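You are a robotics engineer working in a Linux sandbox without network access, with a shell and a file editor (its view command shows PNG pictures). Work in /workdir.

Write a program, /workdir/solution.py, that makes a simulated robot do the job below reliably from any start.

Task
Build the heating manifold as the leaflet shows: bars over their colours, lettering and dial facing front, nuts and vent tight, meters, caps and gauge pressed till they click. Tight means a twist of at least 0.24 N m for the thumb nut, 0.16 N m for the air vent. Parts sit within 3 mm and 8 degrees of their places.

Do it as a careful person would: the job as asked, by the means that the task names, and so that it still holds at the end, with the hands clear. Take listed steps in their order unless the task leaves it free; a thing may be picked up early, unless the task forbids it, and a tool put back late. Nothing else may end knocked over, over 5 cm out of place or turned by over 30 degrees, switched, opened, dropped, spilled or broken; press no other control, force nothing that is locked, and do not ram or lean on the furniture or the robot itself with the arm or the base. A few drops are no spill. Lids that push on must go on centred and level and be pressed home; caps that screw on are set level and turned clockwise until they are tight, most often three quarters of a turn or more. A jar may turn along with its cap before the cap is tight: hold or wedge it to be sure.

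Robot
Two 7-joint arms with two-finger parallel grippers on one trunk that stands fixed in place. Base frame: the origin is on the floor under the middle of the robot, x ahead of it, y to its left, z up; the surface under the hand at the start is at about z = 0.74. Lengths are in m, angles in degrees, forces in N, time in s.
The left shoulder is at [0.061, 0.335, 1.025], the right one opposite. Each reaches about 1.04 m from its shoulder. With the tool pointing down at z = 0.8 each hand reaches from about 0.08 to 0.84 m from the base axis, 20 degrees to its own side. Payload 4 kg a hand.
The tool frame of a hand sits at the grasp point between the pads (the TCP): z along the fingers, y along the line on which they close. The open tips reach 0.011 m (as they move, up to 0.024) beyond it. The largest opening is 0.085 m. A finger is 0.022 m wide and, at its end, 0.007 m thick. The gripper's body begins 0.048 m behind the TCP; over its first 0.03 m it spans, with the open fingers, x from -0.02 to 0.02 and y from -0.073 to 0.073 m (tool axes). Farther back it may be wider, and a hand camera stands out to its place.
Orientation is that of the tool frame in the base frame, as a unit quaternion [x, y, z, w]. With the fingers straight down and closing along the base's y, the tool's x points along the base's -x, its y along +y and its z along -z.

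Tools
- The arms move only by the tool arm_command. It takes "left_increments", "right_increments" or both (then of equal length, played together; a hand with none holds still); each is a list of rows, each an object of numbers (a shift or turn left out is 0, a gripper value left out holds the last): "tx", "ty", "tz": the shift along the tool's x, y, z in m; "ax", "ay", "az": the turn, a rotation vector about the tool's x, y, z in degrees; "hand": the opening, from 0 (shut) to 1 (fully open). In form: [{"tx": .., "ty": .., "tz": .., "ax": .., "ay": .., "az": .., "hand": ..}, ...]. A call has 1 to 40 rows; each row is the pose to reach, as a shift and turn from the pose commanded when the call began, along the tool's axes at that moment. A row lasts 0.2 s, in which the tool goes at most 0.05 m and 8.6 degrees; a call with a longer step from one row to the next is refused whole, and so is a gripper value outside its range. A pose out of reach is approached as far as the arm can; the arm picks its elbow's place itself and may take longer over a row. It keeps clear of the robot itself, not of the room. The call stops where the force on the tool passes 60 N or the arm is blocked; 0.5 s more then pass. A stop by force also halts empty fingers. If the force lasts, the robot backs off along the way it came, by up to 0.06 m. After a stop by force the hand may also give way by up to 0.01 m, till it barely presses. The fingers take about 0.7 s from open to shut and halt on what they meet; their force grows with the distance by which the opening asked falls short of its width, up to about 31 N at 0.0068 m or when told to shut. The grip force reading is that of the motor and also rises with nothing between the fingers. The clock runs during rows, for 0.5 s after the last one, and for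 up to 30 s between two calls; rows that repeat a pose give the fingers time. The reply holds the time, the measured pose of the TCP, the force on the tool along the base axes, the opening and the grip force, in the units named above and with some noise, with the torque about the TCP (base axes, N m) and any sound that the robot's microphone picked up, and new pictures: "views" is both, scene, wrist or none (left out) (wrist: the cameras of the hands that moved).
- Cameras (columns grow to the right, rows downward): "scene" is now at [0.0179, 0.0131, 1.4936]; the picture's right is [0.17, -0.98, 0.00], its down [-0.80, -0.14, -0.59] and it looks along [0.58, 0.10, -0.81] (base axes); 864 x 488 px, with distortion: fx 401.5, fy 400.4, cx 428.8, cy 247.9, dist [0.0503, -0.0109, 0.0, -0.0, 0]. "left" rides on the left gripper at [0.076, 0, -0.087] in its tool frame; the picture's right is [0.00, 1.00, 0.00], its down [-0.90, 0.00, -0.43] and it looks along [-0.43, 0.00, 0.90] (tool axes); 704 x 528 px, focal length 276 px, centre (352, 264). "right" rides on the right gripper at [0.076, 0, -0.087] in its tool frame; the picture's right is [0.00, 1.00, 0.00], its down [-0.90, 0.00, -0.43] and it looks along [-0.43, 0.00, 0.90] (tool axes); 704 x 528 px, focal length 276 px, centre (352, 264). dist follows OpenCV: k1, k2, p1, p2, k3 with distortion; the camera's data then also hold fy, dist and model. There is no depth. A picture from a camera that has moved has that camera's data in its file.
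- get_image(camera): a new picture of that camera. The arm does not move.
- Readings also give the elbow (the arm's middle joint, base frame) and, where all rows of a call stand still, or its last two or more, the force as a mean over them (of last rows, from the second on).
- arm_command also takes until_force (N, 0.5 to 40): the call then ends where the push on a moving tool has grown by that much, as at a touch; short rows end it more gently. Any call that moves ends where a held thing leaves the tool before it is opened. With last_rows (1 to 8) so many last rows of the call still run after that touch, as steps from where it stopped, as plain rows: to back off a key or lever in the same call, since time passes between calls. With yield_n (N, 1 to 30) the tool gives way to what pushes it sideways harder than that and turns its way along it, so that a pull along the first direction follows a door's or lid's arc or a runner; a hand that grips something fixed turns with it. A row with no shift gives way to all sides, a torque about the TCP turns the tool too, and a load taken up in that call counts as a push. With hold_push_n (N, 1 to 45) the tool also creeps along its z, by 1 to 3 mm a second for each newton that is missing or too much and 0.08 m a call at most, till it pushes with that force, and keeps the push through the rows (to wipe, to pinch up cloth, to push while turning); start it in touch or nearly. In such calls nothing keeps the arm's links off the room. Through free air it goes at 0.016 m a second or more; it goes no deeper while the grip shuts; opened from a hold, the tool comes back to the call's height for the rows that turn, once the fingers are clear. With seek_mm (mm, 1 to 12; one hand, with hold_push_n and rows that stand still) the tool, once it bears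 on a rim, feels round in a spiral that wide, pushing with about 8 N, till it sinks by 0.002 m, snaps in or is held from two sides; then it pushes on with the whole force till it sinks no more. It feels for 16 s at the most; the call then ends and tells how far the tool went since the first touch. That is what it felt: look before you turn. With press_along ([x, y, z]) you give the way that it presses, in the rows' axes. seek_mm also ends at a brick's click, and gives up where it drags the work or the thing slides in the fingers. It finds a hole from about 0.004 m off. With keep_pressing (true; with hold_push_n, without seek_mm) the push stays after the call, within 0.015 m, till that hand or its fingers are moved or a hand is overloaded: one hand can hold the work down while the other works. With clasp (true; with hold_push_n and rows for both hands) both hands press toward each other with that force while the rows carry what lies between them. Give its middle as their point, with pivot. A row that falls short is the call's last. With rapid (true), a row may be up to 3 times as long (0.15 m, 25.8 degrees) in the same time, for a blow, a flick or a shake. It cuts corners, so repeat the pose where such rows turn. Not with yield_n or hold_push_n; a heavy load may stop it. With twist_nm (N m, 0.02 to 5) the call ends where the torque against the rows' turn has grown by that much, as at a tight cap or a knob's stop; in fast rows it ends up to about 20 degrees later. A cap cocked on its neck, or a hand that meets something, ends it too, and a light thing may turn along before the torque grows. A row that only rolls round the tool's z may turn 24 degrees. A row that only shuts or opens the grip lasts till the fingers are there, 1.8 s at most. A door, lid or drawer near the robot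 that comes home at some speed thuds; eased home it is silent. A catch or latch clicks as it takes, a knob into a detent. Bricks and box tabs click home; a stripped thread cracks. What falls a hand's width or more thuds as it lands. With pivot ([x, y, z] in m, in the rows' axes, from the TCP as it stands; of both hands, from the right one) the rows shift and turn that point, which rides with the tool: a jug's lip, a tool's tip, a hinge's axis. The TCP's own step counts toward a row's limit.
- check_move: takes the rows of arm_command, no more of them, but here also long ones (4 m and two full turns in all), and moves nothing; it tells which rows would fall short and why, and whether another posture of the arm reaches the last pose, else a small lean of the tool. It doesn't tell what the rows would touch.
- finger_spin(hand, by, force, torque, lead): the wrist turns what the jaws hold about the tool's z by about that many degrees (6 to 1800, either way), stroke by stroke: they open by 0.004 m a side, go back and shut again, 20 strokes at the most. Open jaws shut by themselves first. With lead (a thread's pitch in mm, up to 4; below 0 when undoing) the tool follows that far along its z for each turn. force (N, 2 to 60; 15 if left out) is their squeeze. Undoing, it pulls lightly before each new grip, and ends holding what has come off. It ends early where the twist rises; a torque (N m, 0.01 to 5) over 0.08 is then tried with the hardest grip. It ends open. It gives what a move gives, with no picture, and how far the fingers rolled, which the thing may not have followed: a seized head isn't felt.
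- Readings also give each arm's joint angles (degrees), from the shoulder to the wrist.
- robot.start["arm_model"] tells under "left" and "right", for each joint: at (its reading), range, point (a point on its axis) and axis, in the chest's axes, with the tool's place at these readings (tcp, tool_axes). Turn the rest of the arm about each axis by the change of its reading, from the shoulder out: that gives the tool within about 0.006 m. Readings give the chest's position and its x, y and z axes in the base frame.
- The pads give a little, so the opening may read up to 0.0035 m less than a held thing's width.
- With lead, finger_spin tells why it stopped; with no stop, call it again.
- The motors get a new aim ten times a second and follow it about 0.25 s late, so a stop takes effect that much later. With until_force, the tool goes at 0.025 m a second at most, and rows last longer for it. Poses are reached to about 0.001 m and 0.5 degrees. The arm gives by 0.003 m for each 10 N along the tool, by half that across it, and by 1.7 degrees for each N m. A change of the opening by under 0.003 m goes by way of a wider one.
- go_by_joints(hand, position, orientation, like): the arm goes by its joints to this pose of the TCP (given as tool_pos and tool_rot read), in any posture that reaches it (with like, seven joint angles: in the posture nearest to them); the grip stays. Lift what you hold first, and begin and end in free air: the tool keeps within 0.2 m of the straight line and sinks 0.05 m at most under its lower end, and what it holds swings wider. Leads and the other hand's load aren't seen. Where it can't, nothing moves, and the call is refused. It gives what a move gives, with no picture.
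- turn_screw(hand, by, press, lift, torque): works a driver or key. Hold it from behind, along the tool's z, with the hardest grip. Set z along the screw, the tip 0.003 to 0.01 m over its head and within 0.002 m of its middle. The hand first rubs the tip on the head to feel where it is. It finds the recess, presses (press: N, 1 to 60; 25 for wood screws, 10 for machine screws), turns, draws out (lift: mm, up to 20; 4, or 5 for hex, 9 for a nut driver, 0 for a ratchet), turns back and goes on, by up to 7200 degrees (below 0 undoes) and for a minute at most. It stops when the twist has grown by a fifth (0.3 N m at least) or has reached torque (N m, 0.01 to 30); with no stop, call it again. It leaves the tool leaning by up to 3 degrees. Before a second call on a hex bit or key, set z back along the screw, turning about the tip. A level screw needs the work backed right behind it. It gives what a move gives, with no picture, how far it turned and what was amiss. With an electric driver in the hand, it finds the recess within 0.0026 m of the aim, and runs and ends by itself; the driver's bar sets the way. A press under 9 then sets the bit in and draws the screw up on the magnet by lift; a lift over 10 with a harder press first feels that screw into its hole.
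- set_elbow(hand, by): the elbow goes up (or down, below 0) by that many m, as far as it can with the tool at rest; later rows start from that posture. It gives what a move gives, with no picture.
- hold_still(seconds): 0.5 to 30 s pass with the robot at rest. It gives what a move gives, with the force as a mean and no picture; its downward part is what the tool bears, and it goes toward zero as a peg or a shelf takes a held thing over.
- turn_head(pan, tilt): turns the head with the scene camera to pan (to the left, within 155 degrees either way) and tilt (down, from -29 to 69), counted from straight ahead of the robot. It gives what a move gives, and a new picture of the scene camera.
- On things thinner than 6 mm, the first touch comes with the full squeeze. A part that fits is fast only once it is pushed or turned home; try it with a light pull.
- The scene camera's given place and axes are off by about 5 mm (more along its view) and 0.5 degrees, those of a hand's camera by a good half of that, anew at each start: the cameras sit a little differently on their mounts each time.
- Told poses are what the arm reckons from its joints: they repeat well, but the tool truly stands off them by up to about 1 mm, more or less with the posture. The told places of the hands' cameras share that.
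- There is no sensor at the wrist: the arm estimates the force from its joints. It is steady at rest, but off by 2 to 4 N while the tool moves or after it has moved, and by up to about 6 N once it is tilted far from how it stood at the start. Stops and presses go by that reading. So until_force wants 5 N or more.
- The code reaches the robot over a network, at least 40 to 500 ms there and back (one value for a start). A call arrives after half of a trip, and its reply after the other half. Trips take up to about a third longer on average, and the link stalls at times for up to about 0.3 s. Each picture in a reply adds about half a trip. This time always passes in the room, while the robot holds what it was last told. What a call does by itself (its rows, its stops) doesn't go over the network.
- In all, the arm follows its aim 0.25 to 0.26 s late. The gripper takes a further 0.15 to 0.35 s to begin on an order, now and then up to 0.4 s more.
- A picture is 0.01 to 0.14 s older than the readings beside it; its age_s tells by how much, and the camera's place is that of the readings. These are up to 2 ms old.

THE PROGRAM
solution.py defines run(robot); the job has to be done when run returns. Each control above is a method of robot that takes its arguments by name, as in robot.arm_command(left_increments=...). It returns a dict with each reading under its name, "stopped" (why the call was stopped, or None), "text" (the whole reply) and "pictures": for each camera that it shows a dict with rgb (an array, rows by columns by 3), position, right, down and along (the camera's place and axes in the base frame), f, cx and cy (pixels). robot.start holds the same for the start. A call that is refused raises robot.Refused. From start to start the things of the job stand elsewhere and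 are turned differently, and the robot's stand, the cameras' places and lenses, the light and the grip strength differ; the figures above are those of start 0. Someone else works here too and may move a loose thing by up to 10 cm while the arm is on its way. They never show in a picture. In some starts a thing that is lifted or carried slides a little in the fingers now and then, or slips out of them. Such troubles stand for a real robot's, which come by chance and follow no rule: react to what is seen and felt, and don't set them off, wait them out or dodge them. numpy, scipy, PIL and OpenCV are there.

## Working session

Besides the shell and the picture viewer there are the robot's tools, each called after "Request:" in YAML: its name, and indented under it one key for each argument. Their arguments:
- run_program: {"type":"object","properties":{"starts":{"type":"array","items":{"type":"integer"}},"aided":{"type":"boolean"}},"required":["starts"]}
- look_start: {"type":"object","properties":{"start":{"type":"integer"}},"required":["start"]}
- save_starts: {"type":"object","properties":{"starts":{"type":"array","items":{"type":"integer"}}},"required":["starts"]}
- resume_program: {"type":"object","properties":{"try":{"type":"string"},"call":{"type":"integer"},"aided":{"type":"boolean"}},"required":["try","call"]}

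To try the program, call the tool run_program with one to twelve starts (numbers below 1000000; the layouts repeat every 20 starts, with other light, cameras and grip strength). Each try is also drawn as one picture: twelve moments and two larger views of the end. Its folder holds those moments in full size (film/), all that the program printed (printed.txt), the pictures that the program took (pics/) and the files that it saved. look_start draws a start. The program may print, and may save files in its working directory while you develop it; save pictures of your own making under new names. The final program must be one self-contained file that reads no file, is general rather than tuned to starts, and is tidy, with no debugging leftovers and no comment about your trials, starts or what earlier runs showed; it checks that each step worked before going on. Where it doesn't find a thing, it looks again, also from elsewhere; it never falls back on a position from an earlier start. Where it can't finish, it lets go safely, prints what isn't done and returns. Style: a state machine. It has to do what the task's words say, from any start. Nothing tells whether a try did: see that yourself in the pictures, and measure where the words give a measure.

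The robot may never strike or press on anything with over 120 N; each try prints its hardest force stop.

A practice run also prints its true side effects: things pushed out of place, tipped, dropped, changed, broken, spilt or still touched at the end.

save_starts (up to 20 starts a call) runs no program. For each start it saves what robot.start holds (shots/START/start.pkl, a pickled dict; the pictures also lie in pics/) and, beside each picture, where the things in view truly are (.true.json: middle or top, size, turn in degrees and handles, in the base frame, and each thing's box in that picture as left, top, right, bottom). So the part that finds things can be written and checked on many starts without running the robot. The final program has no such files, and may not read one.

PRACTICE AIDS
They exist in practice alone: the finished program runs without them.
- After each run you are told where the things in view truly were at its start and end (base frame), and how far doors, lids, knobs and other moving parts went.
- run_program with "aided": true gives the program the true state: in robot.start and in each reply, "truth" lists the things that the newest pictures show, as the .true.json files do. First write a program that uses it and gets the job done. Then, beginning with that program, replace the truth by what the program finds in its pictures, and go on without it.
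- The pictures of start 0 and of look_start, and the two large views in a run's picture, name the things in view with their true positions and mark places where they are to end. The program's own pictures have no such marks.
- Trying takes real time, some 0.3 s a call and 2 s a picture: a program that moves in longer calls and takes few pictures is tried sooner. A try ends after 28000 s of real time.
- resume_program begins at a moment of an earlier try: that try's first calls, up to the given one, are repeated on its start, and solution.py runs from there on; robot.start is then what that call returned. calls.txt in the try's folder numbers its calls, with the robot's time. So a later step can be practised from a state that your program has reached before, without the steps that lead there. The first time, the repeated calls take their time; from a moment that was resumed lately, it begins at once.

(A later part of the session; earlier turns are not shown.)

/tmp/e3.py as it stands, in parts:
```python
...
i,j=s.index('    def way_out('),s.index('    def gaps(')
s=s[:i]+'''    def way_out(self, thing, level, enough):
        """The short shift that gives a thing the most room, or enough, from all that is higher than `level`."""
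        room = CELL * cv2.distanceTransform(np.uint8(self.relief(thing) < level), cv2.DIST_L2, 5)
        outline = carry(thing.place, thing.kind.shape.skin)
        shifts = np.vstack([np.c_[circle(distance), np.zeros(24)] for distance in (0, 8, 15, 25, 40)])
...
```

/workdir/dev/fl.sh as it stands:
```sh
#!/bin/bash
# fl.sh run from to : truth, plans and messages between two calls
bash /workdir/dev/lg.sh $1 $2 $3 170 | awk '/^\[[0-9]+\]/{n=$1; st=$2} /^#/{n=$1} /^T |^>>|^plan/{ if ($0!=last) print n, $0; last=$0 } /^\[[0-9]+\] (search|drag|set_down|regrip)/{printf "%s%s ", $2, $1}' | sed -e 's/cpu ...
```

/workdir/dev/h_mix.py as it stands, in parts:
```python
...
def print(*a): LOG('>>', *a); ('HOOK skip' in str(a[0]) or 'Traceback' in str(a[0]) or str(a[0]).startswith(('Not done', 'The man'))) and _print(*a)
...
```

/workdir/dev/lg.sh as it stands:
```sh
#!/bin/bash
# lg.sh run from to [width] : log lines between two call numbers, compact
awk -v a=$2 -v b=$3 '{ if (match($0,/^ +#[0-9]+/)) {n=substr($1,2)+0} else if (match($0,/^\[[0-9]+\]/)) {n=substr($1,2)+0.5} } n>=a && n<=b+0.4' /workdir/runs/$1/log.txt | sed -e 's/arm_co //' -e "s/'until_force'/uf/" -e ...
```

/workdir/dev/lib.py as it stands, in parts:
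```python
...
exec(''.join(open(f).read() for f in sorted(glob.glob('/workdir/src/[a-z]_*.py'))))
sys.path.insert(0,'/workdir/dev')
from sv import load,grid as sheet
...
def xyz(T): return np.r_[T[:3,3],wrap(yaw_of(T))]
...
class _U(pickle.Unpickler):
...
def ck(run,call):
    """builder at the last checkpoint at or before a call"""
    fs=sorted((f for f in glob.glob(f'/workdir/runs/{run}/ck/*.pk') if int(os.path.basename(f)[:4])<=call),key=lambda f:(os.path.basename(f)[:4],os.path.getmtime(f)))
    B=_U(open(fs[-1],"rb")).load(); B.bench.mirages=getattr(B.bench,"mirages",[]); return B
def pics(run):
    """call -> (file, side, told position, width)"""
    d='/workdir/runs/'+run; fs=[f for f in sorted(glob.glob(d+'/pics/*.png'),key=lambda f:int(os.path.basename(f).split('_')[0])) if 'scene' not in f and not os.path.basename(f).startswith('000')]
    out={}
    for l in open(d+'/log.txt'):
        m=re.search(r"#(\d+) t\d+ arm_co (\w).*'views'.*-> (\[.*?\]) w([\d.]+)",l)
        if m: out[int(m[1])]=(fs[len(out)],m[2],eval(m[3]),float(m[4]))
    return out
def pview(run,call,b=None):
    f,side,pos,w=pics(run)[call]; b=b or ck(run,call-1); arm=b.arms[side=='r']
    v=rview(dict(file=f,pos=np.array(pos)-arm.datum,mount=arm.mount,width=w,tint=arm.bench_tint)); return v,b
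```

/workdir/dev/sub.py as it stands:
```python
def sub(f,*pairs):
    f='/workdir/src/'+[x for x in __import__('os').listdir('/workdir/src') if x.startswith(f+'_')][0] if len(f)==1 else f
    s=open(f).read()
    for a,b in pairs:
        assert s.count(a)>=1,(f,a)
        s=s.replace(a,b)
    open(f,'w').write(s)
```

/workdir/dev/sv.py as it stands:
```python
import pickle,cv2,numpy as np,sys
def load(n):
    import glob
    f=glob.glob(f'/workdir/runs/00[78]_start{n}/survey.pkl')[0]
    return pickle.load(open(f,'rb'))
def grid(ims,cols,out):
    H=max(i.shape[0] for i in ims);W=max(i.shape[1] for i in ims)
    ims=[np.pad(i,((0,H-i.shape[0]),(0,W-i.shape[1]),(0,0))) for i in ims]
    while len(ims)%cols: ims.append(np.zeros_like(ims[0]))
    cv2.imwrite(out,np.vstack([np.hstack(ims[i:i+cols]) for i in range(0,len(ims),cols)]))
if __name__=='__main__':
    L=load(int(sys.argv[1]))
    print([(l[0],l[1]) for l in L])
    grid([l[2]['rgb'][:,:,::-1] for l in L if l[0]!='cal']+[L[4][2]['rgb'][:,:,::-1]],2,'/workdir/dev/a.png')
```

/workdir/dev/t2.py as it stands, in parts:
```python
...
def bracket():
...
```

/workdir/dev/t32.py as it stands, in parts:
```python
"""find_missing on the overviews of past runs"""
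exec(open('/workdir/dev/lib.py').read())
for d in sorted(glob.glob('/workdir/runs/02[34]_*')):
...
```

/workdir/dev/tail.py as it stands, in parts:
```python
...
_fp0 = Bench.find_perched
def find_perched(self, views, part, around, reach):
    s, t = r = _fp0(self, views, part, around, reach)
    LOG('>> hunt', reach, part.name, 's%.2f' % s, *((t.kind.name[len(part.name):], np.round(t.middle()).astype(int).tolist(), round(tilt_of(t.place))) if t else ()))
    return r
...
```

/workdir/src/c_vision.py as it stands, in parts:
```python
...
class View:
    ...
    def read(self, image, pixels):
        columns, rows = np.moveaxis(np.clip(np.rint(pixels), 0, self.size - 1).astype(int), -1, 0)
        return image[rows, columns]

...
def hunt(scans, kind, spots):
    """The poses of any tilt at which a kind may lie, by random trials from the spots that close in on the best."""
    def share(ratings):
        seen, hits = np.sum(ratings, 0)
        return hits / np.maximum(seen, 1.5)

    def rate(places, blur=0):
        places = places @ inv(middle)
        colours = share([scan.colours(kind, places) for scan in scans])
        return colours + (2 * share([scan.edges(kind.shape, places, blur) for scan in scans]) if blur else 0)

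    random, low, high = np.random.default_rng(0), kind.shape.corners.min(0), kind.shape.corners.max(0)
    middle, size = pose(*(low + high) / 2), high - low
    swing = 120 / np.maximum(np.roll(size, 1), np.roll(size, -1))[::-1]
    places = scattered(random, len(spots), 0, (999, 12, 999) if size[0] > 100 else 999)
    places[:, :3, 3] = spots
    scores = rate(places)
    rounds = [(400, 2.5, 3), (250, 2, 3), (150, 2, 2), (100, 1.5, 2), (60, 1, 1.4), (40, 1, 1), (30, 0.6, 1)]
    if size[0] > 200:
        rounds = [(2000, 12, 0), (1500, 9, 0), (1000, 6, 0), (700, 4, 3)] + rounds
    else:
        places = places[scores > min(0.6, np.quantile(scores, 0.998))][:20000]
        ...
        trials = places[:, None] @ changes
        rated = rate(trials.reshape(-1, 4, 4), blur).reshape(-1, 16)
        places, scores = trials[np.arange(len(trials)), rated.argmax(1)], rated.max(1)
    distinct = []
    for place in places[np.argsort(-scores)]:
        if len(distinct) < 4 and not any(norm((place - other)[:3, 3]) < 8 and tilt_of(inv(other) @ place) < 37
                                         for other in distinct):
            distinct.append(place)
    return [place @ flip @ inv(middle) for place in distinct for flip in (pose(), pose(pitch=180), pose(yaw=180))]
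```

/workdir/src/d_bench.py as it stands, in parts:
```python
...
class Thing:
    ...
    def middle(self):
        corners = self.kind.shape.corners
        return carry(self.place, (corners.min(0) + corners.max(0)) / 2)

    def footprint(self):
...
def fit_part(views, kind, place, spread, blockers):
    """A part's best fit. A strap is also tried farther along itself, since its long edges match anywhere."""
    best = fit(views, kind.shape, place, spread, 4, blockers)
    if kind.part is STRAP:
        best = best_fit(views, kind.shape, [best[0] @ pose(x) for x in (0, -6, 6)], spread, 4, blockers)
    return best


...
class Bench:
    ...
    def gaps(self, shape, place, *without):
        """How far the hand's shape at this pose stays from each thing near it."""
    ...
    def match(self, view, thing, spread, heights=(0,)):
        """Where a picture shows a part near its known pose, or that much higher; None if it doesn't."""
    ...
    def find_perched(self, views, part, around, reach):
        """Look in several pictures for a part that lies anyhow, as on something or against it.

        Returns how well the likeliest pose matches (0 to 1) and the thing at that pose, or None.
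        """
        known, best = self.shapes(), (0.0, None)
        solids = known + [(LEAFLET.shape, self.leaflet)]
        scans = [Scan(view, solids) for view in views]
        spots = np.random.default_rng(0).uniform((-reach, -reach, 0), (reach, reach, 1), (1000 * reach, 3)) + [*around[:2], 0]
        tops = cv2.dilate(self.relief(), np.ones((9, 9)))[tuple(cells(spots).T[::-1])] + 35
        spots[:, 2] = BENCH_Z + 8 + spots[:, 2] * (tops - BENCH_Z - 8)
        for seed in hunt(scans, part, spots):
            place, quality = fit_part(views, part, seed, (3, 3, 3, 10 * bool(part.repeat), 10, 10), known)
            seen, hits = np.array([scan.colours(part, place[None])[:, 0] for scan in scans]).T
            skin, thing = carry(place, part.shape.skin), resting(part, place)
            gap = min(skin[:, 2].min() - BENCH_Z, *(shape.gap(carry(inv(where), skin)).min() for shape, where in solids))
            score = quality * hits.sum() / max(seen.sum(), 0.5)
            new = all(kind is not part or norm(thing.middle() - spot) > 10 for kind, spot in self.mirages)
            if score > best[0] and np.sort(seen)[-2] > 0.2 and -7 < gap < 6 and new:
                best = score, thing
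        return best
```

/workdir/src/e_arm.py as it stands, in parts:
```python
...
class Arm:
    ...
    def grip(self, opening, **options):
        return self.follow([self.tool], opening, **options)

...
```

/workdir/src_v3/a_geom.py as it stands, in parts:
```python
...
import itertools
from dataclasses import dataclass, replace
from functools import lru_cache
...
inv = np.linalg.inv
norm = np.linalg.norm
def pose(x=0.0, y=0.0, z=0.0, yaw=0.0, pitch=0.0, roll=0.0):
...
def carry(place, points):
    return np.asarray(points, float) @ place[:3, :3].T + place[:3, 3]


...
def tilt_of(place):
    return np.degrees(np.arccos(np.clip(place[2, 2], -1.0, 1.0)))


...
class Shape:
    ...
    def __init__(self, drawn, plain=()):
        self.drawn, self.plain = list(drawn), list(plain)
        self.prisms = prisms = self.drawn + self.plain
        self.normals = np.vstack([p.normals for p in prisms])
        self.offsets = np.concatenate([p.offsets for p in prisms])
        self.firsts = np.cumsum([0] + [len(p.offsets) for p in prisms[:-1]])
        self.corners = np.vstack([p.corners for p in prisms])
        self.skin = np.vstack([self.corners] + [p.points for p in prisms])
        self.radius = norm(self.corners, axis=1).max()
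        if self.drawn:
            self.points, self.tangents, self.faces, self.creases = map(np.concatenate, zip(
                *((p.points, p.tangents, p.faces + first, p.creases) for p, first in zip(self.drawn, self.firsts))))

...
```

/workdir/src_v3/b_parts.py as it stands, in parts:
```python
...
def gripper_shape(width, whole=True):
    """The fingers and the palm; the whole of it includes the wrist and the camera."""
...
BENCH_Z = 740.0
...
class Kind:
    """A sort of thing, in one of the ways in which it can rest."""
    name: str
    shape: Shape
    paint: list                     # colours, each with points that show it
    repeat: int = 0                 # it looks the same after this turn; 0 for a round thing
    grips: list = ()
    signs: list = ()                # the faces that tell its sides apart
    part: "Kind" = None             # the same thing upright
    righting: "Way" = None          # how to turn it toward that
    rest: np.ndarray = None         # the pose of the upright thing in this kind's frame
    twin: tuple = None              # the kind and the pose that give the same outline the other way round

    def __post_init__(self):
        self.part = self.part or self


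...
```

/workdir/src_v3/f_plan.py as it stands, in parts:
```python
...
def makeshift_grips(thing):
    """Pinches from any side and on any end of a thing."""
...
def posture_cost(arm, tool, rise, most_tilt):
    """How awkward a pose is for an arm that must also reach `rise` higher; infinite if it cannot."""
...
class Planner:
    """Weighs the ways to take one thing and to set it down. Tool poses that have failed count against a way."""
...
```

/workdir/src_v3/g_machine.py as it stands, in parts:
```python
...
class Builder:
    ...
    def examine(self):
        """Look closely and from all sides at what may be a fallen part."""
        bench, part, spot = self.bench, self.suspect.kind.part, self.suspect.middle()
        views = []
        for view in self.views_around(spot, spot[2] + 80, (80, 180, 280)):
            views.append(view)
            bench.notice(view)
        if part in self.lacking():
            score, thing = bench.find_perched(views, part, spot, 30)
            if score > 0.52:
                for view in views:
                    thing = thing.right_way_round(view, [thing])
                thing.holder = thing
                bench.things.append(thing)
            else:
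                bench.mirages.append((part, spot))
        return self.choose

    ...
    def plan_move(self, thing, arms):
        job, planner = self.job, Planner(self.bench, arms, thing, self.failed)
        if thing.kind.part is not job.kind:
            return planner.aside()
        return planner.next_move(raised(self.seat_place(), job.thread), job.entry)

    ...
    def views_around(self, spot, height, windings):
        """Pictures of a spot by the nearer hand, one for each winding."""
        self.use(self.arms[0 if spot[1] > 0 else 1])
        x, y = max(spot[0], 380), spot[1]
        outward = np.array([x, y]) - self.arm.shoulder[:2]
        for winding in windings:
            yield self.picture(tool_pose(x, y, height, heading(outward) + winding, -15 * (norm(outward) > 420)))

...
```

```bash
cd /workdir; cat > /tmp/e2.py <<'EOF'
import sys; sys.path.insert(0,'/workdir/dev')
from sub import sub
sub('c',('''hits / np.maximum(seen, 1.5)''','''hits / np.maximum(seen, 0.75 * len(scans))'''),
('''    return [place @ flip @ inv(middle) for place in distinct for flip in (pose(), pose(pitch=180), pose(yaw=180))]''',
'''    return [place @ inv(middle) for place in distinct]'''),
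('''    random, low, high = np.random.default_rng(0), kind.shape.corners.min(0), kind.shape.corners.max(0)
    middle, size = pose(*(low + high) / 2), high - low
''','''    random, middle, size = np.random.default_rng(0), kind.shape.middle, np.ptp(kind.shape.corners, axis=0)
'''))
sub('a',('''        self.radius = norm(self.corners, axis=1).max()
''','''        self.radius = norm(self.corners, axis=1).max()
        self.middle = pose(*(self.corners.min(0) + self.corners.max(0)) / 2)
'''))
sub('d',('''        corners = self.kind.shape.corners
        return carry(self.place, (corners.min(0) + corners.max(0)) / 2)
''','''        return (self.place @ self.kind.shape.middle)[:3, 3]

    def upright_frame(self):
        return self.place @ self.kind.rest
'''),
('''    def find_perched(self, views, part, around, reach):''','''    def find_perched(self, views, part, around, reach, hints=()):'''),
('''        for seed in hunt(scans, part, spots):
            place, quality = fit_part(views, part, seed, (3, 3, 3, 10 * bool(part.repeat), 10, 10), known)
''','''        flips = [part.shape.middle @ flip @ inv(part.shape.middle) for flip in (pose(), pose(pitch=180), pose(yaw=180))]
        for seed, flip in itertools.product([*hints, *hunt(scans, part, spots)], flips[:2 + (part.repeat == 360)]):
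            place, quality = fit_part(views, part, seed @ flip, (3, 3, 3, 10 * bool(part.repeat), 10, 10), known)
'''))
sub('b',('''    rest: np.ndarray = None         # the pose of the upright thing in this kind's frame
''','''    rest: np.ndarray = field(default_factory=pose)  # the pose of the upright thing in this kind's frame
'''))
sub('a',('from dataclasses import dataclass, replace','from dataclasses import dataclass, field, replace'))
sub('g',('''bench.find_perched(views, part, spot, 30)''','''bench.find_perched(views, part, spot, 30, [self.suspect.upright_frame()])'''),
('''self.views_around(spot, spot[2] + 80, (80''','''self.views_around(spot, spot[2] + max(80, part.shape.radius), (80'''))
EOF
python /tmp/e2.py; grep -n "\.rest\b" src/*.py dev/h_mix.py dev/tail.py; sed -n 80,140p dev/tail.py
cat > dev/t35.py <<'EOF'
"""close hunts of run 026: t35.py part-of-2"""
exec(open('/workdir/dev/lib.py').read())
fs=sorted(glob.glob('/workdir/runs/026_*/ck/*_examine.pk'))
for f in fs[int(sys.argv[1])::2]:
    run=f.split('/')[3]; n=int(os.path.basename(f)[:4]); B=_U(open(f,'rb')).load(); b=B.bench
    part,spot=B.suspect.kind.part,B.suspect.middle()
    L=open(f'/workdir/runs/{run}/log.txt').read(); seg=L[L.index(f'[{n}] examine'):]; seg=seg[:seg.index('lacking')] if 'lacking' in seg else seg
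    old=re.findall(r'>> hunt 30 (.*)',seg)
    if not old: continue
    calls=[c for c in pics(run) if c>n][:3]; views=[pview(run,c,B)[0] for c in calls]
    b.mirages=[]
    s,t=b.find_perched(views,part,spot,30,[B.suspect.upright_frame()])
    print(run[9:],n,'OLD',old[0],'| NEW s%.2f'%s,t and (t.kind.name[len(part.name):],t.middle().round().astype(int).tolist(),round(tilt_of(t.place))),flush=True)
EOF
(python dev/t35.py 0 > /tmp/o0 2>&1 & python dev/t35.py 1 > /tmp/o1 2>&1; wait); sort /tmp/o0 /tmp/o1 | cut -c1-170
```

```text
src/b_parts.py:230:                  Way(turning_grips(width, tip, tilt - 90), side.rest @ inv(rest), side))
src/d_bench.py:22:        return self.place @ self.kind.rest
src/d_bench.py:70:    things = [Thing(part, place)] + [Thing(kind, place @ spin @ inv(kind.rest))
dev/h_mix.py:44:        if rng(self).random() < float(CFG.get('drag', 0)) * (3 if thing.kind.rest is not None else 1): DROP['want'] = key
    fr = _s._getframe(1)
    if fr.f_code.co_name == 'track' or 'self' in fr.f_locals and isinstance(fr.f_locals['self'], Builder): LOG('     fit', fr.f_code.co_name, 'd', xyz(inv(place) @ r[0]), 'at', xyz(r[0])[:3], 'q%.2f' % r[1])
    return r
_match = Bench.match
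def match(self, view, thing, *a):
    r = _match(self, view, thing, *a)
    LOG('     match', thing.kind.name, None if r is None else xyz(inv(thing.place) @ r)[:4])
    return r
Bench.match = match
_fp0 = Bench.find_perched
def find_perched(self, views, part, around, reach):
    s, t = r = _fp0(self, views, part, around, reach)
    LOG('>> hunt', reach, part.name, 's%.2f' % s, *((t.kind.name[len(part.name):], np.round(t.middle()).astype(int).tolist(), round(tilt_of(t.place))) if t else ()))
    return r
Bench.find_perched = find_perched
_choose0 = Builder.choose
def choose(self):
    if any(j.done and j.name == CFG.get("until", "").replace("_", " ") for j in self.jobs): raise StopIteration
    return _choose0(self)
Builder.choose = choose
__HOOK__
def run(robot):
    try:
        if CFG.get('ck'):
            n = int(os.path.basename(CFG['ck'])[:4]); p = Proxy(robot, n); b = unpk(CFG['ck'], p)
            state = getattr(b, CFG.get('state') or os.path.basename(CFG['ck'])[5:-3])
            fresh = leaflet_jobs()
            for j, k in zip(b.jobs, fresh):
                for a, v in vars(k).items():
                    if a not in ('base', 'thing') and (a not in vars(j) or a in ('seat', 'entry', 'clicks', 'twist', 'thread')): setattr(j, a, v)
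            for arm in b.arms:
                arm.reply = robot.start
        else:
            p = Proxy(robot, 0); b = Builder(p); state = b.choose
        b.run(state)
    except StopIteration: pass
    except Exception:
        print(traceback.format_exc())
114 456 OLD collar s0.70  [673, -268, 768] 1 | NEW s0.78 ('', [673, -268, 768], 1)
114 503 OLD gauge s0.00 | NEW s0.60 (' on its face', [675, -307, 768], 6)
114 515 OLD gauge s0.00 | NEW s0.58 (' on its back', [675, -307, 767], 5)
116 34 OLD red bar s0.59  [787, 375, 779] 0 | NEW s0.59 ('', [787, 375, 779], 0)
116 402 OLD insert s0.00 | NEW s0.44 ('', [605, -86, 825], 23)
116 550 OLD air vent s0.56  on its side [709, -331, 772] 7 | NEW s0.56 (' on its side', [709, -331, 772], 4)
116 699 OLD meter s0.67  on its side [704, -113, 819] 4 | NEW s0.67 (' on its side', [704, -113, 819], 4)
116 81 OLD strap s0.87  [607, 110, 814] 1 | NEW s0.87 ('', [607, 110, 814], 1)
118 301 OLD thumb nut s0.44  on its side [578, 20, 750] 14 | NEW s0.34 (' on its side', [554, 10, 772], 13)
118 307 OLD thumb nut s0.00 | NEW s0.48 (' on its side', [504, 144, 765], 14)
118 317 OLD thumb nut s0.38  on its side [571, 17, 759] 12 | NEW s0.39 (' on its side', [561, 11, 777], 11)
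118 323 OLD thumb nut s0.37  on its side [530, 9, 753] 13 | NEW s0.35 (' on its side', [531, 5, 772], 13)
118 330 OLD thumb nut s0.34  on its side [520, 6, 759] 10 | NEW s0.31 (' on its side', [529, 7, 763], 11)
118 338 OLD thumb nut s0.37  on its side [444, -12, 752] 9 | NEW s0.34 (' on its side', [440, -18, 764], 16)
119 41 OLD red bar s0.54  [463, -262, 784] 38 | NEW s0.55 ('', [463, -262, 784], 38)
12 66 OLD blue bar s0.39  [668, 259, 782] 179 | NEW s0.71 ('', [669, 260, 776], 1)
12 79 OLD blue bar s0.00 | NEW s0.71 ('', [669, 260, 776], 1)
215 37 OLD red bar s0.70  [751, 444, 784] 19 | NEW s0.71 ('', [751, 444, 784], 19)
217 68 OLD blue bar s0.36  [670, 400, 781] 14 | NEW s0.59 ('', [663, 400, 779], 0)
301 37 OLD red bar s0.37  [647, 209, 774] 179 | NEW s0.59 ('', [647, 210, 770], 1)
301 43 OLD red bar s0.26  [619, 256, 774] 180 | NEW s0.59 ('', [648, 209, 771], 1)
303 383 OLD collar s0.81  [465, 145, 763] 1 | NEW s0.84 ('', [464, 145, 763], 0)
303 725 OLD gauge s0.53  on its back [686, -419, 768] 11 | NEW s0.62 (' on its back', [687, -418, 768], 3)
305 197 OLD cap s0.87  on its side [670, -39, 764] 30 | NEW s0.87 (' on its side', [670, -39, 764], 30)
305 282 OLD air vent s0.55  on its side [679, -253, 773] 3 | NEW s0.53 (' on its side', [679, -253, 773], 0)
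309 55 OLD blue bar s0.40  [644, 364, 772] 89 | NEW s0.44 ('', [643, 365, 771], 83)
309 62 OLD blue bar s0.00 | NEW s0.46 ('', [643, 364, 772], 83)
309 79 OLD blue bar s0.00 | NEW s0.42 ('', [637, 365, 772], 93)
```

```bash
cd /workdir; sed -i 's/def find_perched(self, views, part, around, reach):/def find_perched(self, views, part, around, reach, *a):/; s/_fp0(self, views, part, around, reach)/_fp0(self, views, part, around, reach, *a)/' dev/tail.py; sed -i 's/thing.kind.rest is not None/thing.kind.righting/' dev/h_mix.py
cat > dev/t36.py <<'EOF'
"""why no grip: run call name"""
exec(open('/workdir/dev/lib.py').read())
B=ck(sys.argv[1],int(sys.argv[2])); b=B.bench
for t in b.things:
    if sys.argv[3] in t.kind.name and t.holder in (None,t):
        print(t.kind.name,xyz(t.place),'tilt',round(tilt_of(t.place)),'in bracket',xyz(inv(b.bracket.place)@t.place))
        P=Planner(b,B.arms,t,[]); rows=[]
        for label,gs in (('own',t.kind.grips),('make',makeshift_grips(t))):
          rows=[]
          for g in gs:
            tool=t.place@g.place; hand=gripper_shape(g.opening)
            pc=[posture_cost(a,tool,15,8) for a in B.arms]
            gp=min(b.gaps(hand,tool,t).min(),carry(tool,hand.corners)[:,2].min()-BENCH_Z)
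            rows.append((min(pc)<np.inf,round(gp,1),round(min(pc),0),round(g.cost),round(g.width),g.opening,xyz(tool).round(),round(tilt_of(tool@pose(pitch=180)))))
          rows.sort(key=lambda r:(-r[0],-r[1])); print(label,len(rows),'reachable',sum(r[0] for r in rows))
          for r in rows[:4]: print('   ',r)
        B.job=next(j for j in B.jobs if not j.done); B.failed=[]; p=B.plan_move(t,B.arms)
        print('PLAN',p and (p.arm.side,round(p.grip.width),p.grip.opening,xyz(t.place@p.grip.place),xyz(p.goal),p.result and p.result.kind.name,p.rough))
EOF
python dev/t36.py 026_start215 40 "red bar"; python dev/t36.py 026_start116 84 strap; python dev/t36.py 026_start303 387 collar; python dev/t36.py 026_start119 44 "red bar"
```

```text
red bar [747.16 442.95 773.04 -78.53] tilt 19 in bracket [-389.22  198.61   33.04   10.27]
own 14 reachable 0
    (False, np.float64(15.2), inf, 0, 32, 45, array([757., 445., 803., -79.]), 19)
    (False, np.float64(15.2), inf, 6, 32, 45, array([757., 448., 804., -79.]), 21)
    (False, np.float64(15.2), inf, 6, 32, 45, array([758., 442., 804., -79.]), 21)
    (False, np.float64(15.2), inf, 24, 32, 45, array([757., 451., 805., -79.]), 27)
make 0 reachable 0
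PLAN None
strap [378.69 296.19 740.    52.53] tilt 0 in bracket [-307.7  -262.45   -0.49  141.53]
collar [ 388.72 -434.86  740.      0.  ] tilt 0 in bracket [165.26 543.22   0.77 165.16]
red bar [ 460.65 -255.19  774.45   38.52] tilt 38 in bracket [  21.7  -142.5    34.45   61.14]Traceback (most recent call last):
  File "/workdir/dev/t36.py", line 15, in <module>
    rows.sort(key=lambda r:(-r[0],-r[1])); print(label,len(rows),'reachable',sum(r[0] for r in rows))
    ~~~~~~~~~^^^^^^^^^^^^^^^^^^^^^^^^^^^^
  File "/workdir/dev/t36.py", line 15, in <lambda>
    rows.sort(key=lambda r:(-r[0],-r[1])); print(label,len(rows),'reachable',sum(r[0] for r in rows))
                            ^^^^^
TypeError: The numpy boolean negative, the `-` operator, is not supported, use the `~` operator or the logical_not function instead.
Traceback (most recent call last):
  File "/workdir/dev/t36.py", line 15, in <module>
    rows.sort(key=lambda r:(-r[0],-r[1])); print(label,len(rows),'reachable',sum(r[0] for r in rows))
    ~~~~~~~~~^^^^^^^^^^^^^^^^^^^^^^^^^^^^
  File "/workdir/dev/t36.py", line 15, in <lambda>
    rows.sort(key=lambda r:(-r[0],-r[1])); print(label,len(rows),'reachable',sum(r[0] for r in rows))
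                            ^^^^^
TypeError: The numpy boolean negative, the `-` operator, is not supported, use the `~` operator or the logical_not function instead.
Traceback (most recent call last):
  File "/workdir/dev/t36.py", line 15, in <module>
    rows.sort(key=lambda r:(-r[0],-r[1])); print(label,len(rows),'reachable',sum(r[0] for r in rows))
    ~~~~~~~~~^^^^^^^^^^^^^^^^^^^^^^^^^^^^
  File "/workdir/dev/t36.py", line 15, in <lambda>
    rows.sort(key=lambda r:(-r[0],-r[1])); print(label,len(rows),'reachable',sum(r[0] for r in rows))
                            ^^^^^
TypeError: The numpy boolean negative, the `-` operator, is not supported, use the `~` operator or the logical_not function instead.
```

```bash
cd /workdir; sed -i 's/(-r\[0\],-r\[1\])/(-int(r[0]),-r[1])/; s/rows.append((min(pc)<np.inf,round(gp,1),round(min(pc),0)/rows.append((int(min(pc)<np.inf),round(float(gp),1),round(float(min(pc)),0)/; s/xyz(tool).round()/xyz(tool).round().tolist()/' dev/t36.py
python dev/t36.py 026_start116 84 strap; python dev/t36.py 026_start303 387 collar; python dev/t36.py 026_start119 44 "red bar"; bash dev/fl.sh 026_start119 20 75; bash dev/fl.sh 026_start215 20 60
```

```text
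strap [378.69 296.19 740.    52.53] tilt 0 in bracket [-307.7  -262.45   -0.49  141.53]
own 70 reachable 31
    (1, 3.9, 6.0, 6, 20, 33, [381.0, 299.0, 769.0, 53.0], 10)
    (1, 3.9, 1.0, 6, 20, 33, [381.0, 299.0, 769.0, -127.0], 10)
    (1, 3.9, 0.0, 31, 20, 33, [396.0, 319.0, 769.0, -127.0], 10)
    (1, 3.9, 6.0, 31, 20, 33, [366.0, 279.0, 769.0, 53.0], 10)
make 272 reachable 89
    (1, 5.1, 1.0, 56, 65, 75, [399.0, 329.0, 761.0, 120.0], 10)
    (1, 5.1, 0.0, 56, 65, 75, [361.0, 259.0, 761.0, 120.0], 10)
    (1, 5.1, 0.0, 56, 65, 75, [352.0, 268.0, 761.0, 165.0], 10)
    (1, 5.1, 0.0, 56, 65, 75, [410.0, 323.0, 761.0, 165.0], 10)
PLAN ('left', 20, 33, array([ 380.81,  298.95,  768.61, -127.47]), array([360., 140., 740., -30.]), 'strap', False)
strap [607.2  110.17 806.29  42.27] tilt 1 in bracket [-117.74  -37.21   65.79  131.27]
own 70 reachable 70
    (1, -2.1, 5.0, 99, 20, 33, [648.0, 147.0, 836.0, 42.0], 30)
    (1, -2.1, 1.0, 99, 20, 33, [648.0, 147.0, 836.0, -138.0], 30)
    (1, -2.3, 4.0, 51, 20, 33, [643.0, 142.0, 835.0, 42.0], 10)
    (1, -2.3, 5.0, 69, 20, 33, [646.0, 145.0, 836.0, 42.0], 20)
make 278 reachable 258
    (1, 3.6, 1.0, 34, 49, 59, [600.0, 100.0, 831.0, 90.0], 10)
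    (1, 3.6, 2.0, 34, 49, 59, [600.0, 100.0, 831.0, -90.0], 10)
    (1, 2.1, 1.0, 31, 49, 59, [600.0, 103.0, 829.0, 90.0], 0)
    (1, 2.1, 2.0, 31, 49, 59, [600.0, 103.0, 829.0, -90.0], 0)
PLAN ('left', 0, 0, array([607.58, 109.65, 845.98, 177.26]), array([607.2 , 110.17, 806.29,  42.27]), 'strap', False)
collar [ 388.72 -434.86  740.      0.  ] tilt 0 in bracket [165.26 543.22   0.77 165.16]
own 168 reachable 79
    (1, 9.8, 5.0, 0, 34, 47, [389.0, -435.0, 771.0, 30.0], 0)
    (1, 9.8, 4.0, 0, 34, 47, [389.0, -435.0, 771.0, 45.0], 0)
    (1, 9.8, 6.0, 6, 34, 47, [391.0, -433.0, 773.0, 45.0], 10)
    (1, 9.8, 3.0, 0, 34, 47, [389.0, -435.0, 771.0, 60.0], 0)
make 984 reachable 381
    (1, 5.3, 5.0, 24, 34, 44, [395.0, -431.0, 767.0, 30.0], 0)
    (1, 5.3, 4.0, 24, 34, 44, [394.0, -430.0, 767.0, 45.0], 0)
    (1, 5.3, 6.0, 20, 34, 44, [391.0, -433.0, 769.0, 45.0], 10)
    (1, 5.3, 6.0, 27, 34, 44, [396.0, -428.0, 769.0, 45.0], 10)
PLAN ('right', 34, 47, array([ 388.72, -434.86,  771.1 ,  165.  ]), array([473.25, 196.04, 811.23,  59.84]), None, False)
collar [ 658.83 -513.6   740.     -0.  ] tilt 0 in bracket [-75.68 688.5    0.77 165.16]
own 168 reachable 124
    (1, 9.8, 5.0, 0, 34, 47, [659.0, -514.0, 771.0, 30.0], 0)
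    (1, 9.8, 4.0, 6, 34, 47, [656.0, -515.0, 773.0, 30.0], 10)
    (1, 9.8, 5.0, 6, 34, 47, [662.0, -512.0, 773.0, 30.0], 10)
    (1, 9.8, 4.0, 0, 34, 47, [659.0, -514.0, 771.0, 45.0], 0)
make 984 reachable 734
    (1, 5.3, 5.0, 17, 34, 44, [659.0, -514.0, 767.0, 30.0], 0)
    (1, 5.3, 5.0, 24, 34, 44, [665.0, -510.0, 767.0, 30.0], 0)
    (1, 5.3, 5.0, 24, 34, 44, [653.0, -517.0, 767.0, 30.0], 0)
    (1, 5.3, 4.0, 20, 34, 44, [656.0, -515.0, 769.0, 30.0], 10)
PLAN ('right', 34, 47, array([ 658.83, -513.6 ,  771.1 ,  165.  ]), array([473.25, 196.04, 811.23,  59.84]), None, False)
collar [ 464.84  145.04  750.61 -143.17] tilt 1 in bracket [-56.81   2.15  11.37  22.  ]
own 168 reachable 160
    (1, -4.4, 4.0, 6, 34, 47, [463.0, 148.0, 783.0, -68.0], 11)
    (1, -4.4, 2.0, 6, 34, 47, [463.0, 148.0, 783.0, 112.0], 11)
    (1, -5.6, 2.0, 0, 34, 47, [464.0, 145.0, 782.0, -98.0], 1)
    (1, -5.6, 1.0, 0, 34, 47, [464.0, 145.0, 782.0, 82.0], 1)
make 1032 reachable 981
    (1, -4.9, 0.0, 24, 34, 44, [461.0, 151.0, 778.0, 120.0], 0)
    (1, -4.9, 4.0, 24, 34, 44, [461.0, 151.0, 778.0, -60.0], 0)
    (1, -5.1, 1.0, 27, 34, 44, [466.0, 142.0, 779.0, 120.0], 10)
    (1, -5.1, 4.0, 27, 34, 44, [466.0, 142.0, 779.0, -60.0], 10)
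PLAN ('left', 0, 0, array([463.8 , 145.06, 798.59, 111.85]), array([ 464.84,  145.04,  750.61, -143.17]), 'collar', False)
red bar [ 460.65 -255.19  774.45   38.52] tilt 38 in bracket [  21.7  -142.5    34.45   61.14]
own 14 reachable 14
    (1, 19.8, 4.0, 54, 32, 45, [459.0, -280.0, 799.0, 39.0], 54)
    (1, 19.8, 8.0, 54, 32, 45, [459.0, -280.0, 799.0, -141.0], 54)
    (1, 18.7, 4.0, 24, 32, 45, [461.0, -278.0, 800.0, 39.0], 47)
    (1, 18.7, 5.0, 24, 32, 45, [461.0, -278.0, 800.0, -141.0], 47)
make 0 reachable 0
PLAN ('right', 32, 45, array([ 466.45, -273.66,  798.99, -141.48]), array([ 478.13, -156.85,  782.  ,  -22.63]), None, False)
[23] plan left red bar [734,217,768,-86,0] 93 lean 0  
#25 plan left red bar [734,216,768,-86,0] 93 lean 0  
#29 T red bar [735,218,802,-87,0]
[30] T bracket [494,-116,789,-22,0]
[30] T red bar [483,-146,829,-45,9]
#31 >> red bar: the left arm fell short of its goal
#33 T red bar [481,-144,833,-44,10]
#34 >> red bar: the left arm fell short of its goal
[34] T red bar [463,-263,785,31,39]
#35 >> red bar: stopped in row 2 : the held thing left the tool
search[37] #41 >> hunt 130 red bar s0.61  [463,-263,783] 37
#44 >> hunt 30 red bar s0.54  [463,-262,784] 38
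[44] plan right red bar [460,-255,774,38,38] 211 lean -10  
#46 plan right red bar [461,-255,774,38,38] 211 lean -10  
#50 T red bar [463,-264,807,31,38]
[51] T red bar [478,-156,839,-23,0]
[52] T red bar [477,-159,819,-22,0]
#53 T red bar [477,-158,794,-22,0]
[58] plan left blue bar [663,213,768,-86,0] 93 lean 0  
#62 plan left blue bar [662,213,768,-86,0] 93 lean 0  
#66 T blue bar [662,215,801,-87,0]
[67] T blue bar [510,-74,838,-23,0]
[68] T blue bar [511,-73,818,-22,0]
#69 T blue bar [510,-74,794,-22,0]
[22] plan left red bar [758,443,768,-78,0] 101 lean 0  
#27 T red bar [759,444,801,-79,0]
[28] T red bar [751,444,785,-79,20]
#30 >> HOOK drop red bar [681,444,875]
#30 >> red bar: slip
search[33] #35 >> hunt 130 red bar s0.41  [752,443,776] 19
search[35] #37 >> hunt 130 red bar s0.70  [750,443,783] 19
#40 >> hunt 30 red bar s0.70  [751,444,784] 19
[40] plan left strap [527,538,740,151,0] 151 lean 0 RELAY strap[350,-90,740,120,0] 
#42 plan left strap [526,539,740,151,0] 151 lean -0 RELAY strap[350,-90,740,120,0] 
#46 T clamp strap [526,539,770,-119,0]
set_down[47] [47] T clamp strap [351,-91,773,-150,0]
#48 T clamp strap [351,-91,756,-150,0]
#49 T clamp strap [350,-90,748,-150,0]
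[54] plan left thumb nut [573,445,740,-0,0] 195 lean 0 RELAY thumb nut[350,20,740,-60,0] 
#55 plan left thumb nut [572,444,740,0,0] 195 lean 0 RELAY thumb nut[350,20,740,-60,0] 
#59 T thumb nut [574,445,771,-57,0]
```

```bash
cd /workdir; bash dev/lg.sh 026_start119 23 37 260; grep -l "fell short" runs/02[346]*/log.txt; grep -h "fell short" runs/02[346]*/log.txt | sort | uniq -c
```

```text
#23 t70 l n8 pic -> [535.2,-87.8,918.6] w85.2 F[0,-1.2,-0.6] g0 T-0.02 j3,7 33,-56   
fit calibrate d [-1.1,-2.1,0,0,0] at [785.5,-93.3,740] q0.82
lacking [] missing [] leaflet [785.5,-93.3] datum [np.float64(0.8),np.float64(-0.1)] cpu 11.4
bracket [495.4,-115.3,740,-22.6,0]
rack [695.5,-426.6,740,-92.3,0]
red bar [734.7,217,768,-86.8,0]
blue bar [663.2,213.2,768,-86.9,0]
stand [734.7,217,740,-86.8,0]
stand [663.2,213.2,740,-86.9,0]
meter [731.1,-337.9,745,-62.3,0]
meter [728.7,-397.9,745,-62.3,0]
meter [726.3,-457.8,745,-62.3,0]
gauge [723.9,-517.8,745,-92.3,0]
air vent [660,-515.2,745,-92.3,0]
cap [541.7,-501.4,740,0,0]
collar [337.5,-423.3,740,-0,0]
collar [451.6,-403.8,740,0,0]
collar [578.8,-642.3,740,0,0]
insert [837.5,-356.4,740,53.7,0]
insert [831.6,-407,740,-18.4,0]
cap [584.9,-304.1,740,0,0]
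cap [527.3,-307.3,740,-0,0]
thumb nut [522.4,251.9,740,0,0]
thumb nut [587.3,344.6,740,0,0]
strap [539.9,128,740,101,0]
insert [702.1,-126.1,740,-5.9,0]
strap [406.8,171.7,740,94.8,0]
[23] choose red bar
plan red bar left red bar [734.7,217,768,-86.8,0] hand yaw 93 lean 0  cpu 0.0
[23] approach red bar
#24 t81 set_el l n0 {'by': 0.3} -> [535.4,-87.7,918.8] w85.2 F[0.4,-1.1,-0.8] g0 T-0.03 j3,7 27,-58   
#25 t86 l n21 pic -> [734.1,217.2,860.1] w85.2 F[-0.8,-0.1,0.9] g0 T0.08 j3,7 9,80   
match red bar [0.1,0.1,-0,-0.1]
plan red bar left red bar [734.8,216.9,768,-86.8,0] hand yaw 93 lean 0  cpu 0.1
[25] grasp red bar
#26 t87 l n1 -> [734.1,217.2,860.3] w45.3 F[-0.2,-0.2,0.5] g0 T0.08 j3,7 9,80   
#27 t88 l n2 -> [734.8,217.6,840.2] w45.3 F[-1.2,-0.3,1] g0 T0.2 j3,7 9,80   
#28 t91 l n9 {uf: 12} -> [735.1,216.8,800.6] w45.3 F[-0.4,0.1,1.7] g0 T0.05 j3,7 8,81   
#29 t92 l n1 -> [735.2,216.7,800.4] w32.1 F[-0.3,0.2,1.1] g42 T0.08 j3,7 8,81   
T red manifold bar [735,218,802,-87,0]
#30 t93 l n4 -> [734.8,217.6,822.7] w32.1 F[-0.5,-1,-6.7] g42 T0.11 j3,7 8,80   
[30] carry red bar
T manifold bracket [494,-116,789,-22,0]
T red manifold bar [483,-146,829,-45,9]
#31 t98 l n19 pic -> [487.3,-151.9,866.1] w38.7 F[9.4,10.7,5.9] g42 T-2.09 j3,7 25,-12   
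>> red bar: the left arm fell short of its goal
[31] recover red bar
#32 t99 l n1 -> [487.3,-151.9,866.1] w38.7 F[9.7,10.4,5.9] g42 T-2.09 j3,7 25,-12   
#33 t100 set_el l n0 {'by': 0.3} -> [487.3,-151.9,866.1] w38.7 F[9,10.9,5.9] g42 T-2.11 j3,7 16,-16   
T red manifold bar [481,-144,833,-44,10]
#34 t101 l n2 -> [485.8,-149.4,869.6] w38.4 F[9.5,9.7,-9.2] g42 T-1.84 j3,7 16,-17   
>> red bar: the left arm fell short of its goal
[34] recover red bar
T red manifold bar [463,-263,785,31,39]
#35 t102 l n2 -> [477.6,-159.4,893.1] w0.0 F[-0.3,-0.7,-0.8] g30 T0.11 j3,7 16,-19 @ 2 : the held thing left the tool  
>> red bar: stopped in row 2 : the held thing left the tool; the commanded pose is now the measured one
[35] recover red bar
#36 t103 l n2 -> [478,-157.9,908.3] w0.0 F[0.2,-0.4,-0.9] g30 T-0.07 j3,7 16,-19   
#37 t105 l n1 pic -> [478,-158.3,908] w85.2 F[0.4,-0.2,-0.2] g0 T-0.02 j3,7 16,-20   
runs/024_start303/log.txt
runs/024_start304/log.txt
runs/024_start306/log.txt
runs/026_start119/log.txt
runs/026_start217/log.txt
      7 >> blue bar: the left arm fell short of its goal
      2 >> cap 2: the right arm fell short of its goal
      2 >> cap 3: the right arm fell short of its goal
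     10 >> red bar: the left arm fell short of its goal
      1 >> red bar: the right arm fell short of its goal
      5 >> strap 1: the left arm fell short of its goal
      1 >> thumb nut 1: the right arm fell short of its goal
```

```bash
cd /workdir; grep -h -B1 "fit follow_slide" runs/02[0-6]*/log.txt | grep "fit follow_slide" | head -3; python - <<'EOF'
import glob,re
for f in sorted(glob.glob('/workdir/runs/0[12]*/log.txt')):
    L=open(f).read().split('\n'); st=None
    for i,l in enumerate(L):
        m=re.match(r'\[(\d+)\] (\w+) (.*)',l)
        if m: st=m.groups()
        m=re.match(r'\s+T (.*(bar|strap)) \[(.*)\]',l)
        if m and st and st[1] in('carry','grasp') and ('bar' in st[2] or 'strap' in st[2]):
            v=eval('['+m[3]+']')
            if 3<=v[4]<30 and v[2]>800: print(f.split('/')[3],st,m[1],v)
EOF
grep -h -A1 -B3 "fell short" runs/026_start217/log.txt | cut -c1-200 | head -30
```

```text
     fit follow_slide d [-0.7, 0.0, 0.7, -0.0, 0.1] at [595.9, 164.0, 875.9] q0.56
     fit follow_slide d [-1.7, 0.0, -3.2, 0.0, 0.9] at [595.0, 164.4, 874.8] q0.60
     fit follow_slide d [0.5, 0.1, 0.4, -0.0, 0.4] at [597.0, 163.5, 866.1] q0.34
012_start12 ('22', 'grasp', 'red bar') red manifold bar [799, 319, 803, -90, 3]
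014_start101 ('71', 'carry', 'strap 2') clamp strap [706, 3, 864, 156, 4]
014_start104 ('83', 'carry', 'strap 1') clamp strap [479, -107, 862, 120, 15]
014_start112 ('39', 'grasp', 'red bar') red manifold bar [798, 319, 803, -90, 3]
014_start114 ('74', 'carry', 'strap 2') clamp strap [437, 172, 853, 29, 5]
021_start15 ('57', 'carry', 'strap 1') clamp strap [527, 158, 816, 93, 4]
024_start301 ('92', 'carry', 'strap 2') clamp strap [706, 4, 864, 156, 5]
024_start302 ('35', 'grasp', 'red bar') red manifold bar [796, 257, 801, -90, 3]
024_start304 ('64', 'carry', 'strap 1') clamp strap [483, -106, 862, 120, 15]
026_start119 ('30', 'carry', 'red bar') red manifold bar [483, -146, 829, -45, 9]
026_start12 ('39', 'grasp', 'red bar') red manifold bar [798, 320, 802, -90, 3]
   #6 t16 turn_h r n0 {'pan': 0, 'tilt': 52} -> [349.5, -399.5, 1070.1] w85.1 F[-1.0, 1.1, 0.4] g0 T0.06 j3,7 0,14 ey-333   
[6] calibrate red bar
   #7 t19 arm_co r n8 {'views': 'wrist'} -> [118.7, -328.6, 1042.0] w85.1 F[-0.3, 0.6, 0.5] g0 T0.08 j3,7 -3,10 ey-279   
>> red bar: the right arm fell short of its goal
[7] recover red bar
```

```bash
cd /workdir; bash dev/lg.sh 026_start217 0 14 200 | head -40; grep -h "lacking" runs/026_start217/log.txt | head -2; ls runs/026_start217/pics | head; for r in runs/02[346]*; do echo $r $(grep -c "\] survey" $r/log.txt); done | awk '$2>1'
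```

```text
[0] choose 
[0] survey red bar
T manifold bracket [580,68,789,-90,0]
T red manifold bar [735,406,780,-86,0]
T blue manifold bar [663,401,780,-86,0]
T clamp strap [471,292,748,0,0]
T clamp strap [375,355,748,-89,0]
T red lock collar [380,23,752,29,0]
T valve insert [614,-416,755,164,0]
T red lock collar [763,-434,752,81,0]
T valve insert [631,-280,755,44,0]
T red lock collar [589,-138,752,-112,0]
T valve insert [835,-230,755,120,0]
T thumb nut [559,342,749,73,0]
T thumb nut [488,451,749,103,0]
T flow meter [735,-178,775,-91,0]
T blue valve cap [517,-202,759,-115,0]
T flow meter [734,-238,775,-91,0]
#1 t5 l n23 -> [358.9,371.8,1074] w85.1 F[0.4,-2.4,-0.6] g0 T0.08 j3,7 -2,33   
#2 t7 l n4 -> [350.2,400.1,1069.7] w85.1 F[-1.4,-1.3,-1.3] g0 T0.12 j3,7 1,14   
#3 t8 set_el r n0 {'by': 0.3} -> [431.9,-155.8,1066.2] w85.1 F[-0.5,0.3,-0.6] g0 T0.17 j3,7 -29,147   
#4 t13 r n23 -> [361.5,-366.6,1069.5] w85.1 F[-1.5,0.6,-0.3] g0 T0.08 j3,7 -3,32   
#5 t15 r n4 -> [349.4,-399.8,1069.9] w85.1 F[-0.8,1.1,0.9] g0 T0.13 j3,7 0,14   
#6 t16 turn_h r n0 {'pan': 0,'tilt': 52} -> [349.5,-399.5,1070.1] w85.1 F[-1,1.1,0.4] g0 T0.06 j3,7 0,14   
[6] calibrate red bar
#7 t19 r n8 pic -> [118.7,-328.6,1042] w85.1 F[-0.3,0.6,0.5] g0 T0.08 j3,7 -3,10   
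>> red bar: the right arm fell short of its goal
[7] recover red bar
#8 t20 r n2 -> [119.9,-328.3,1057.9] w85.1 F[-0.9,0.3,-0.8] g0 T0.08 j3,7 -3,10   
#9 t21 r n1 pic -> [119.8,-328.3,1057.6] w85.1 F[-1.2,0.2,-0.9] g0 T0.12 j3,7 -3,10   
[9] choose red bar
[9] survey red bar
#10 t23 r n8 -> [350.3,-400.6,1070.1] w85.1 F[-1.3,0.4,0.2] g0 T0.12 j3,7 2,14   
#11 t24 turn_h r n0 {'pan': 0,'tilt': 52} -> [350,-400.4,1070.8] w85.1 F[-1.3,-0.1,0.5] g0 T0.14 j3,7 2,14   
[11] calibrate red bar
#12 t28 r n5 pic -> [380.5,-276,1039.9] w85.1 F[-1,-0.8,-0.5] g0 T0.16 j3,7 -10,-11   
#13 t30 r n8 pic -> [630.1,-276,1038.8] w85.1 F[-1.4,-0.4,-0.2] g0 T0.04 j3,7 -9,-10   
#14 t33 r n12 pic -> [542.2,38.6,921.1] w85.1 F[-2.1,0.2,0.8] g0 T0.02 j3,7 -17,-12   
      lacking ['insert'] missing [] leaflet [785.0, 57.3] datum [np.float64(-0.3), np.float64(0.7)] cpu 9.6
      lacking ['insert'] missing [] leaflet [785.0, 57.3] datum [np.float64(-0.3), np.float64(0.7)] cpu 0.2
000_left.json
000_left.png
000_right.json
000_right.png
000_scene.json
000_scene.png
008_scene.json
008_scene.png
009_right.json
009_right.png
runs/024_start303 2
runs/024_start306 30
runs/026_start217 2
```

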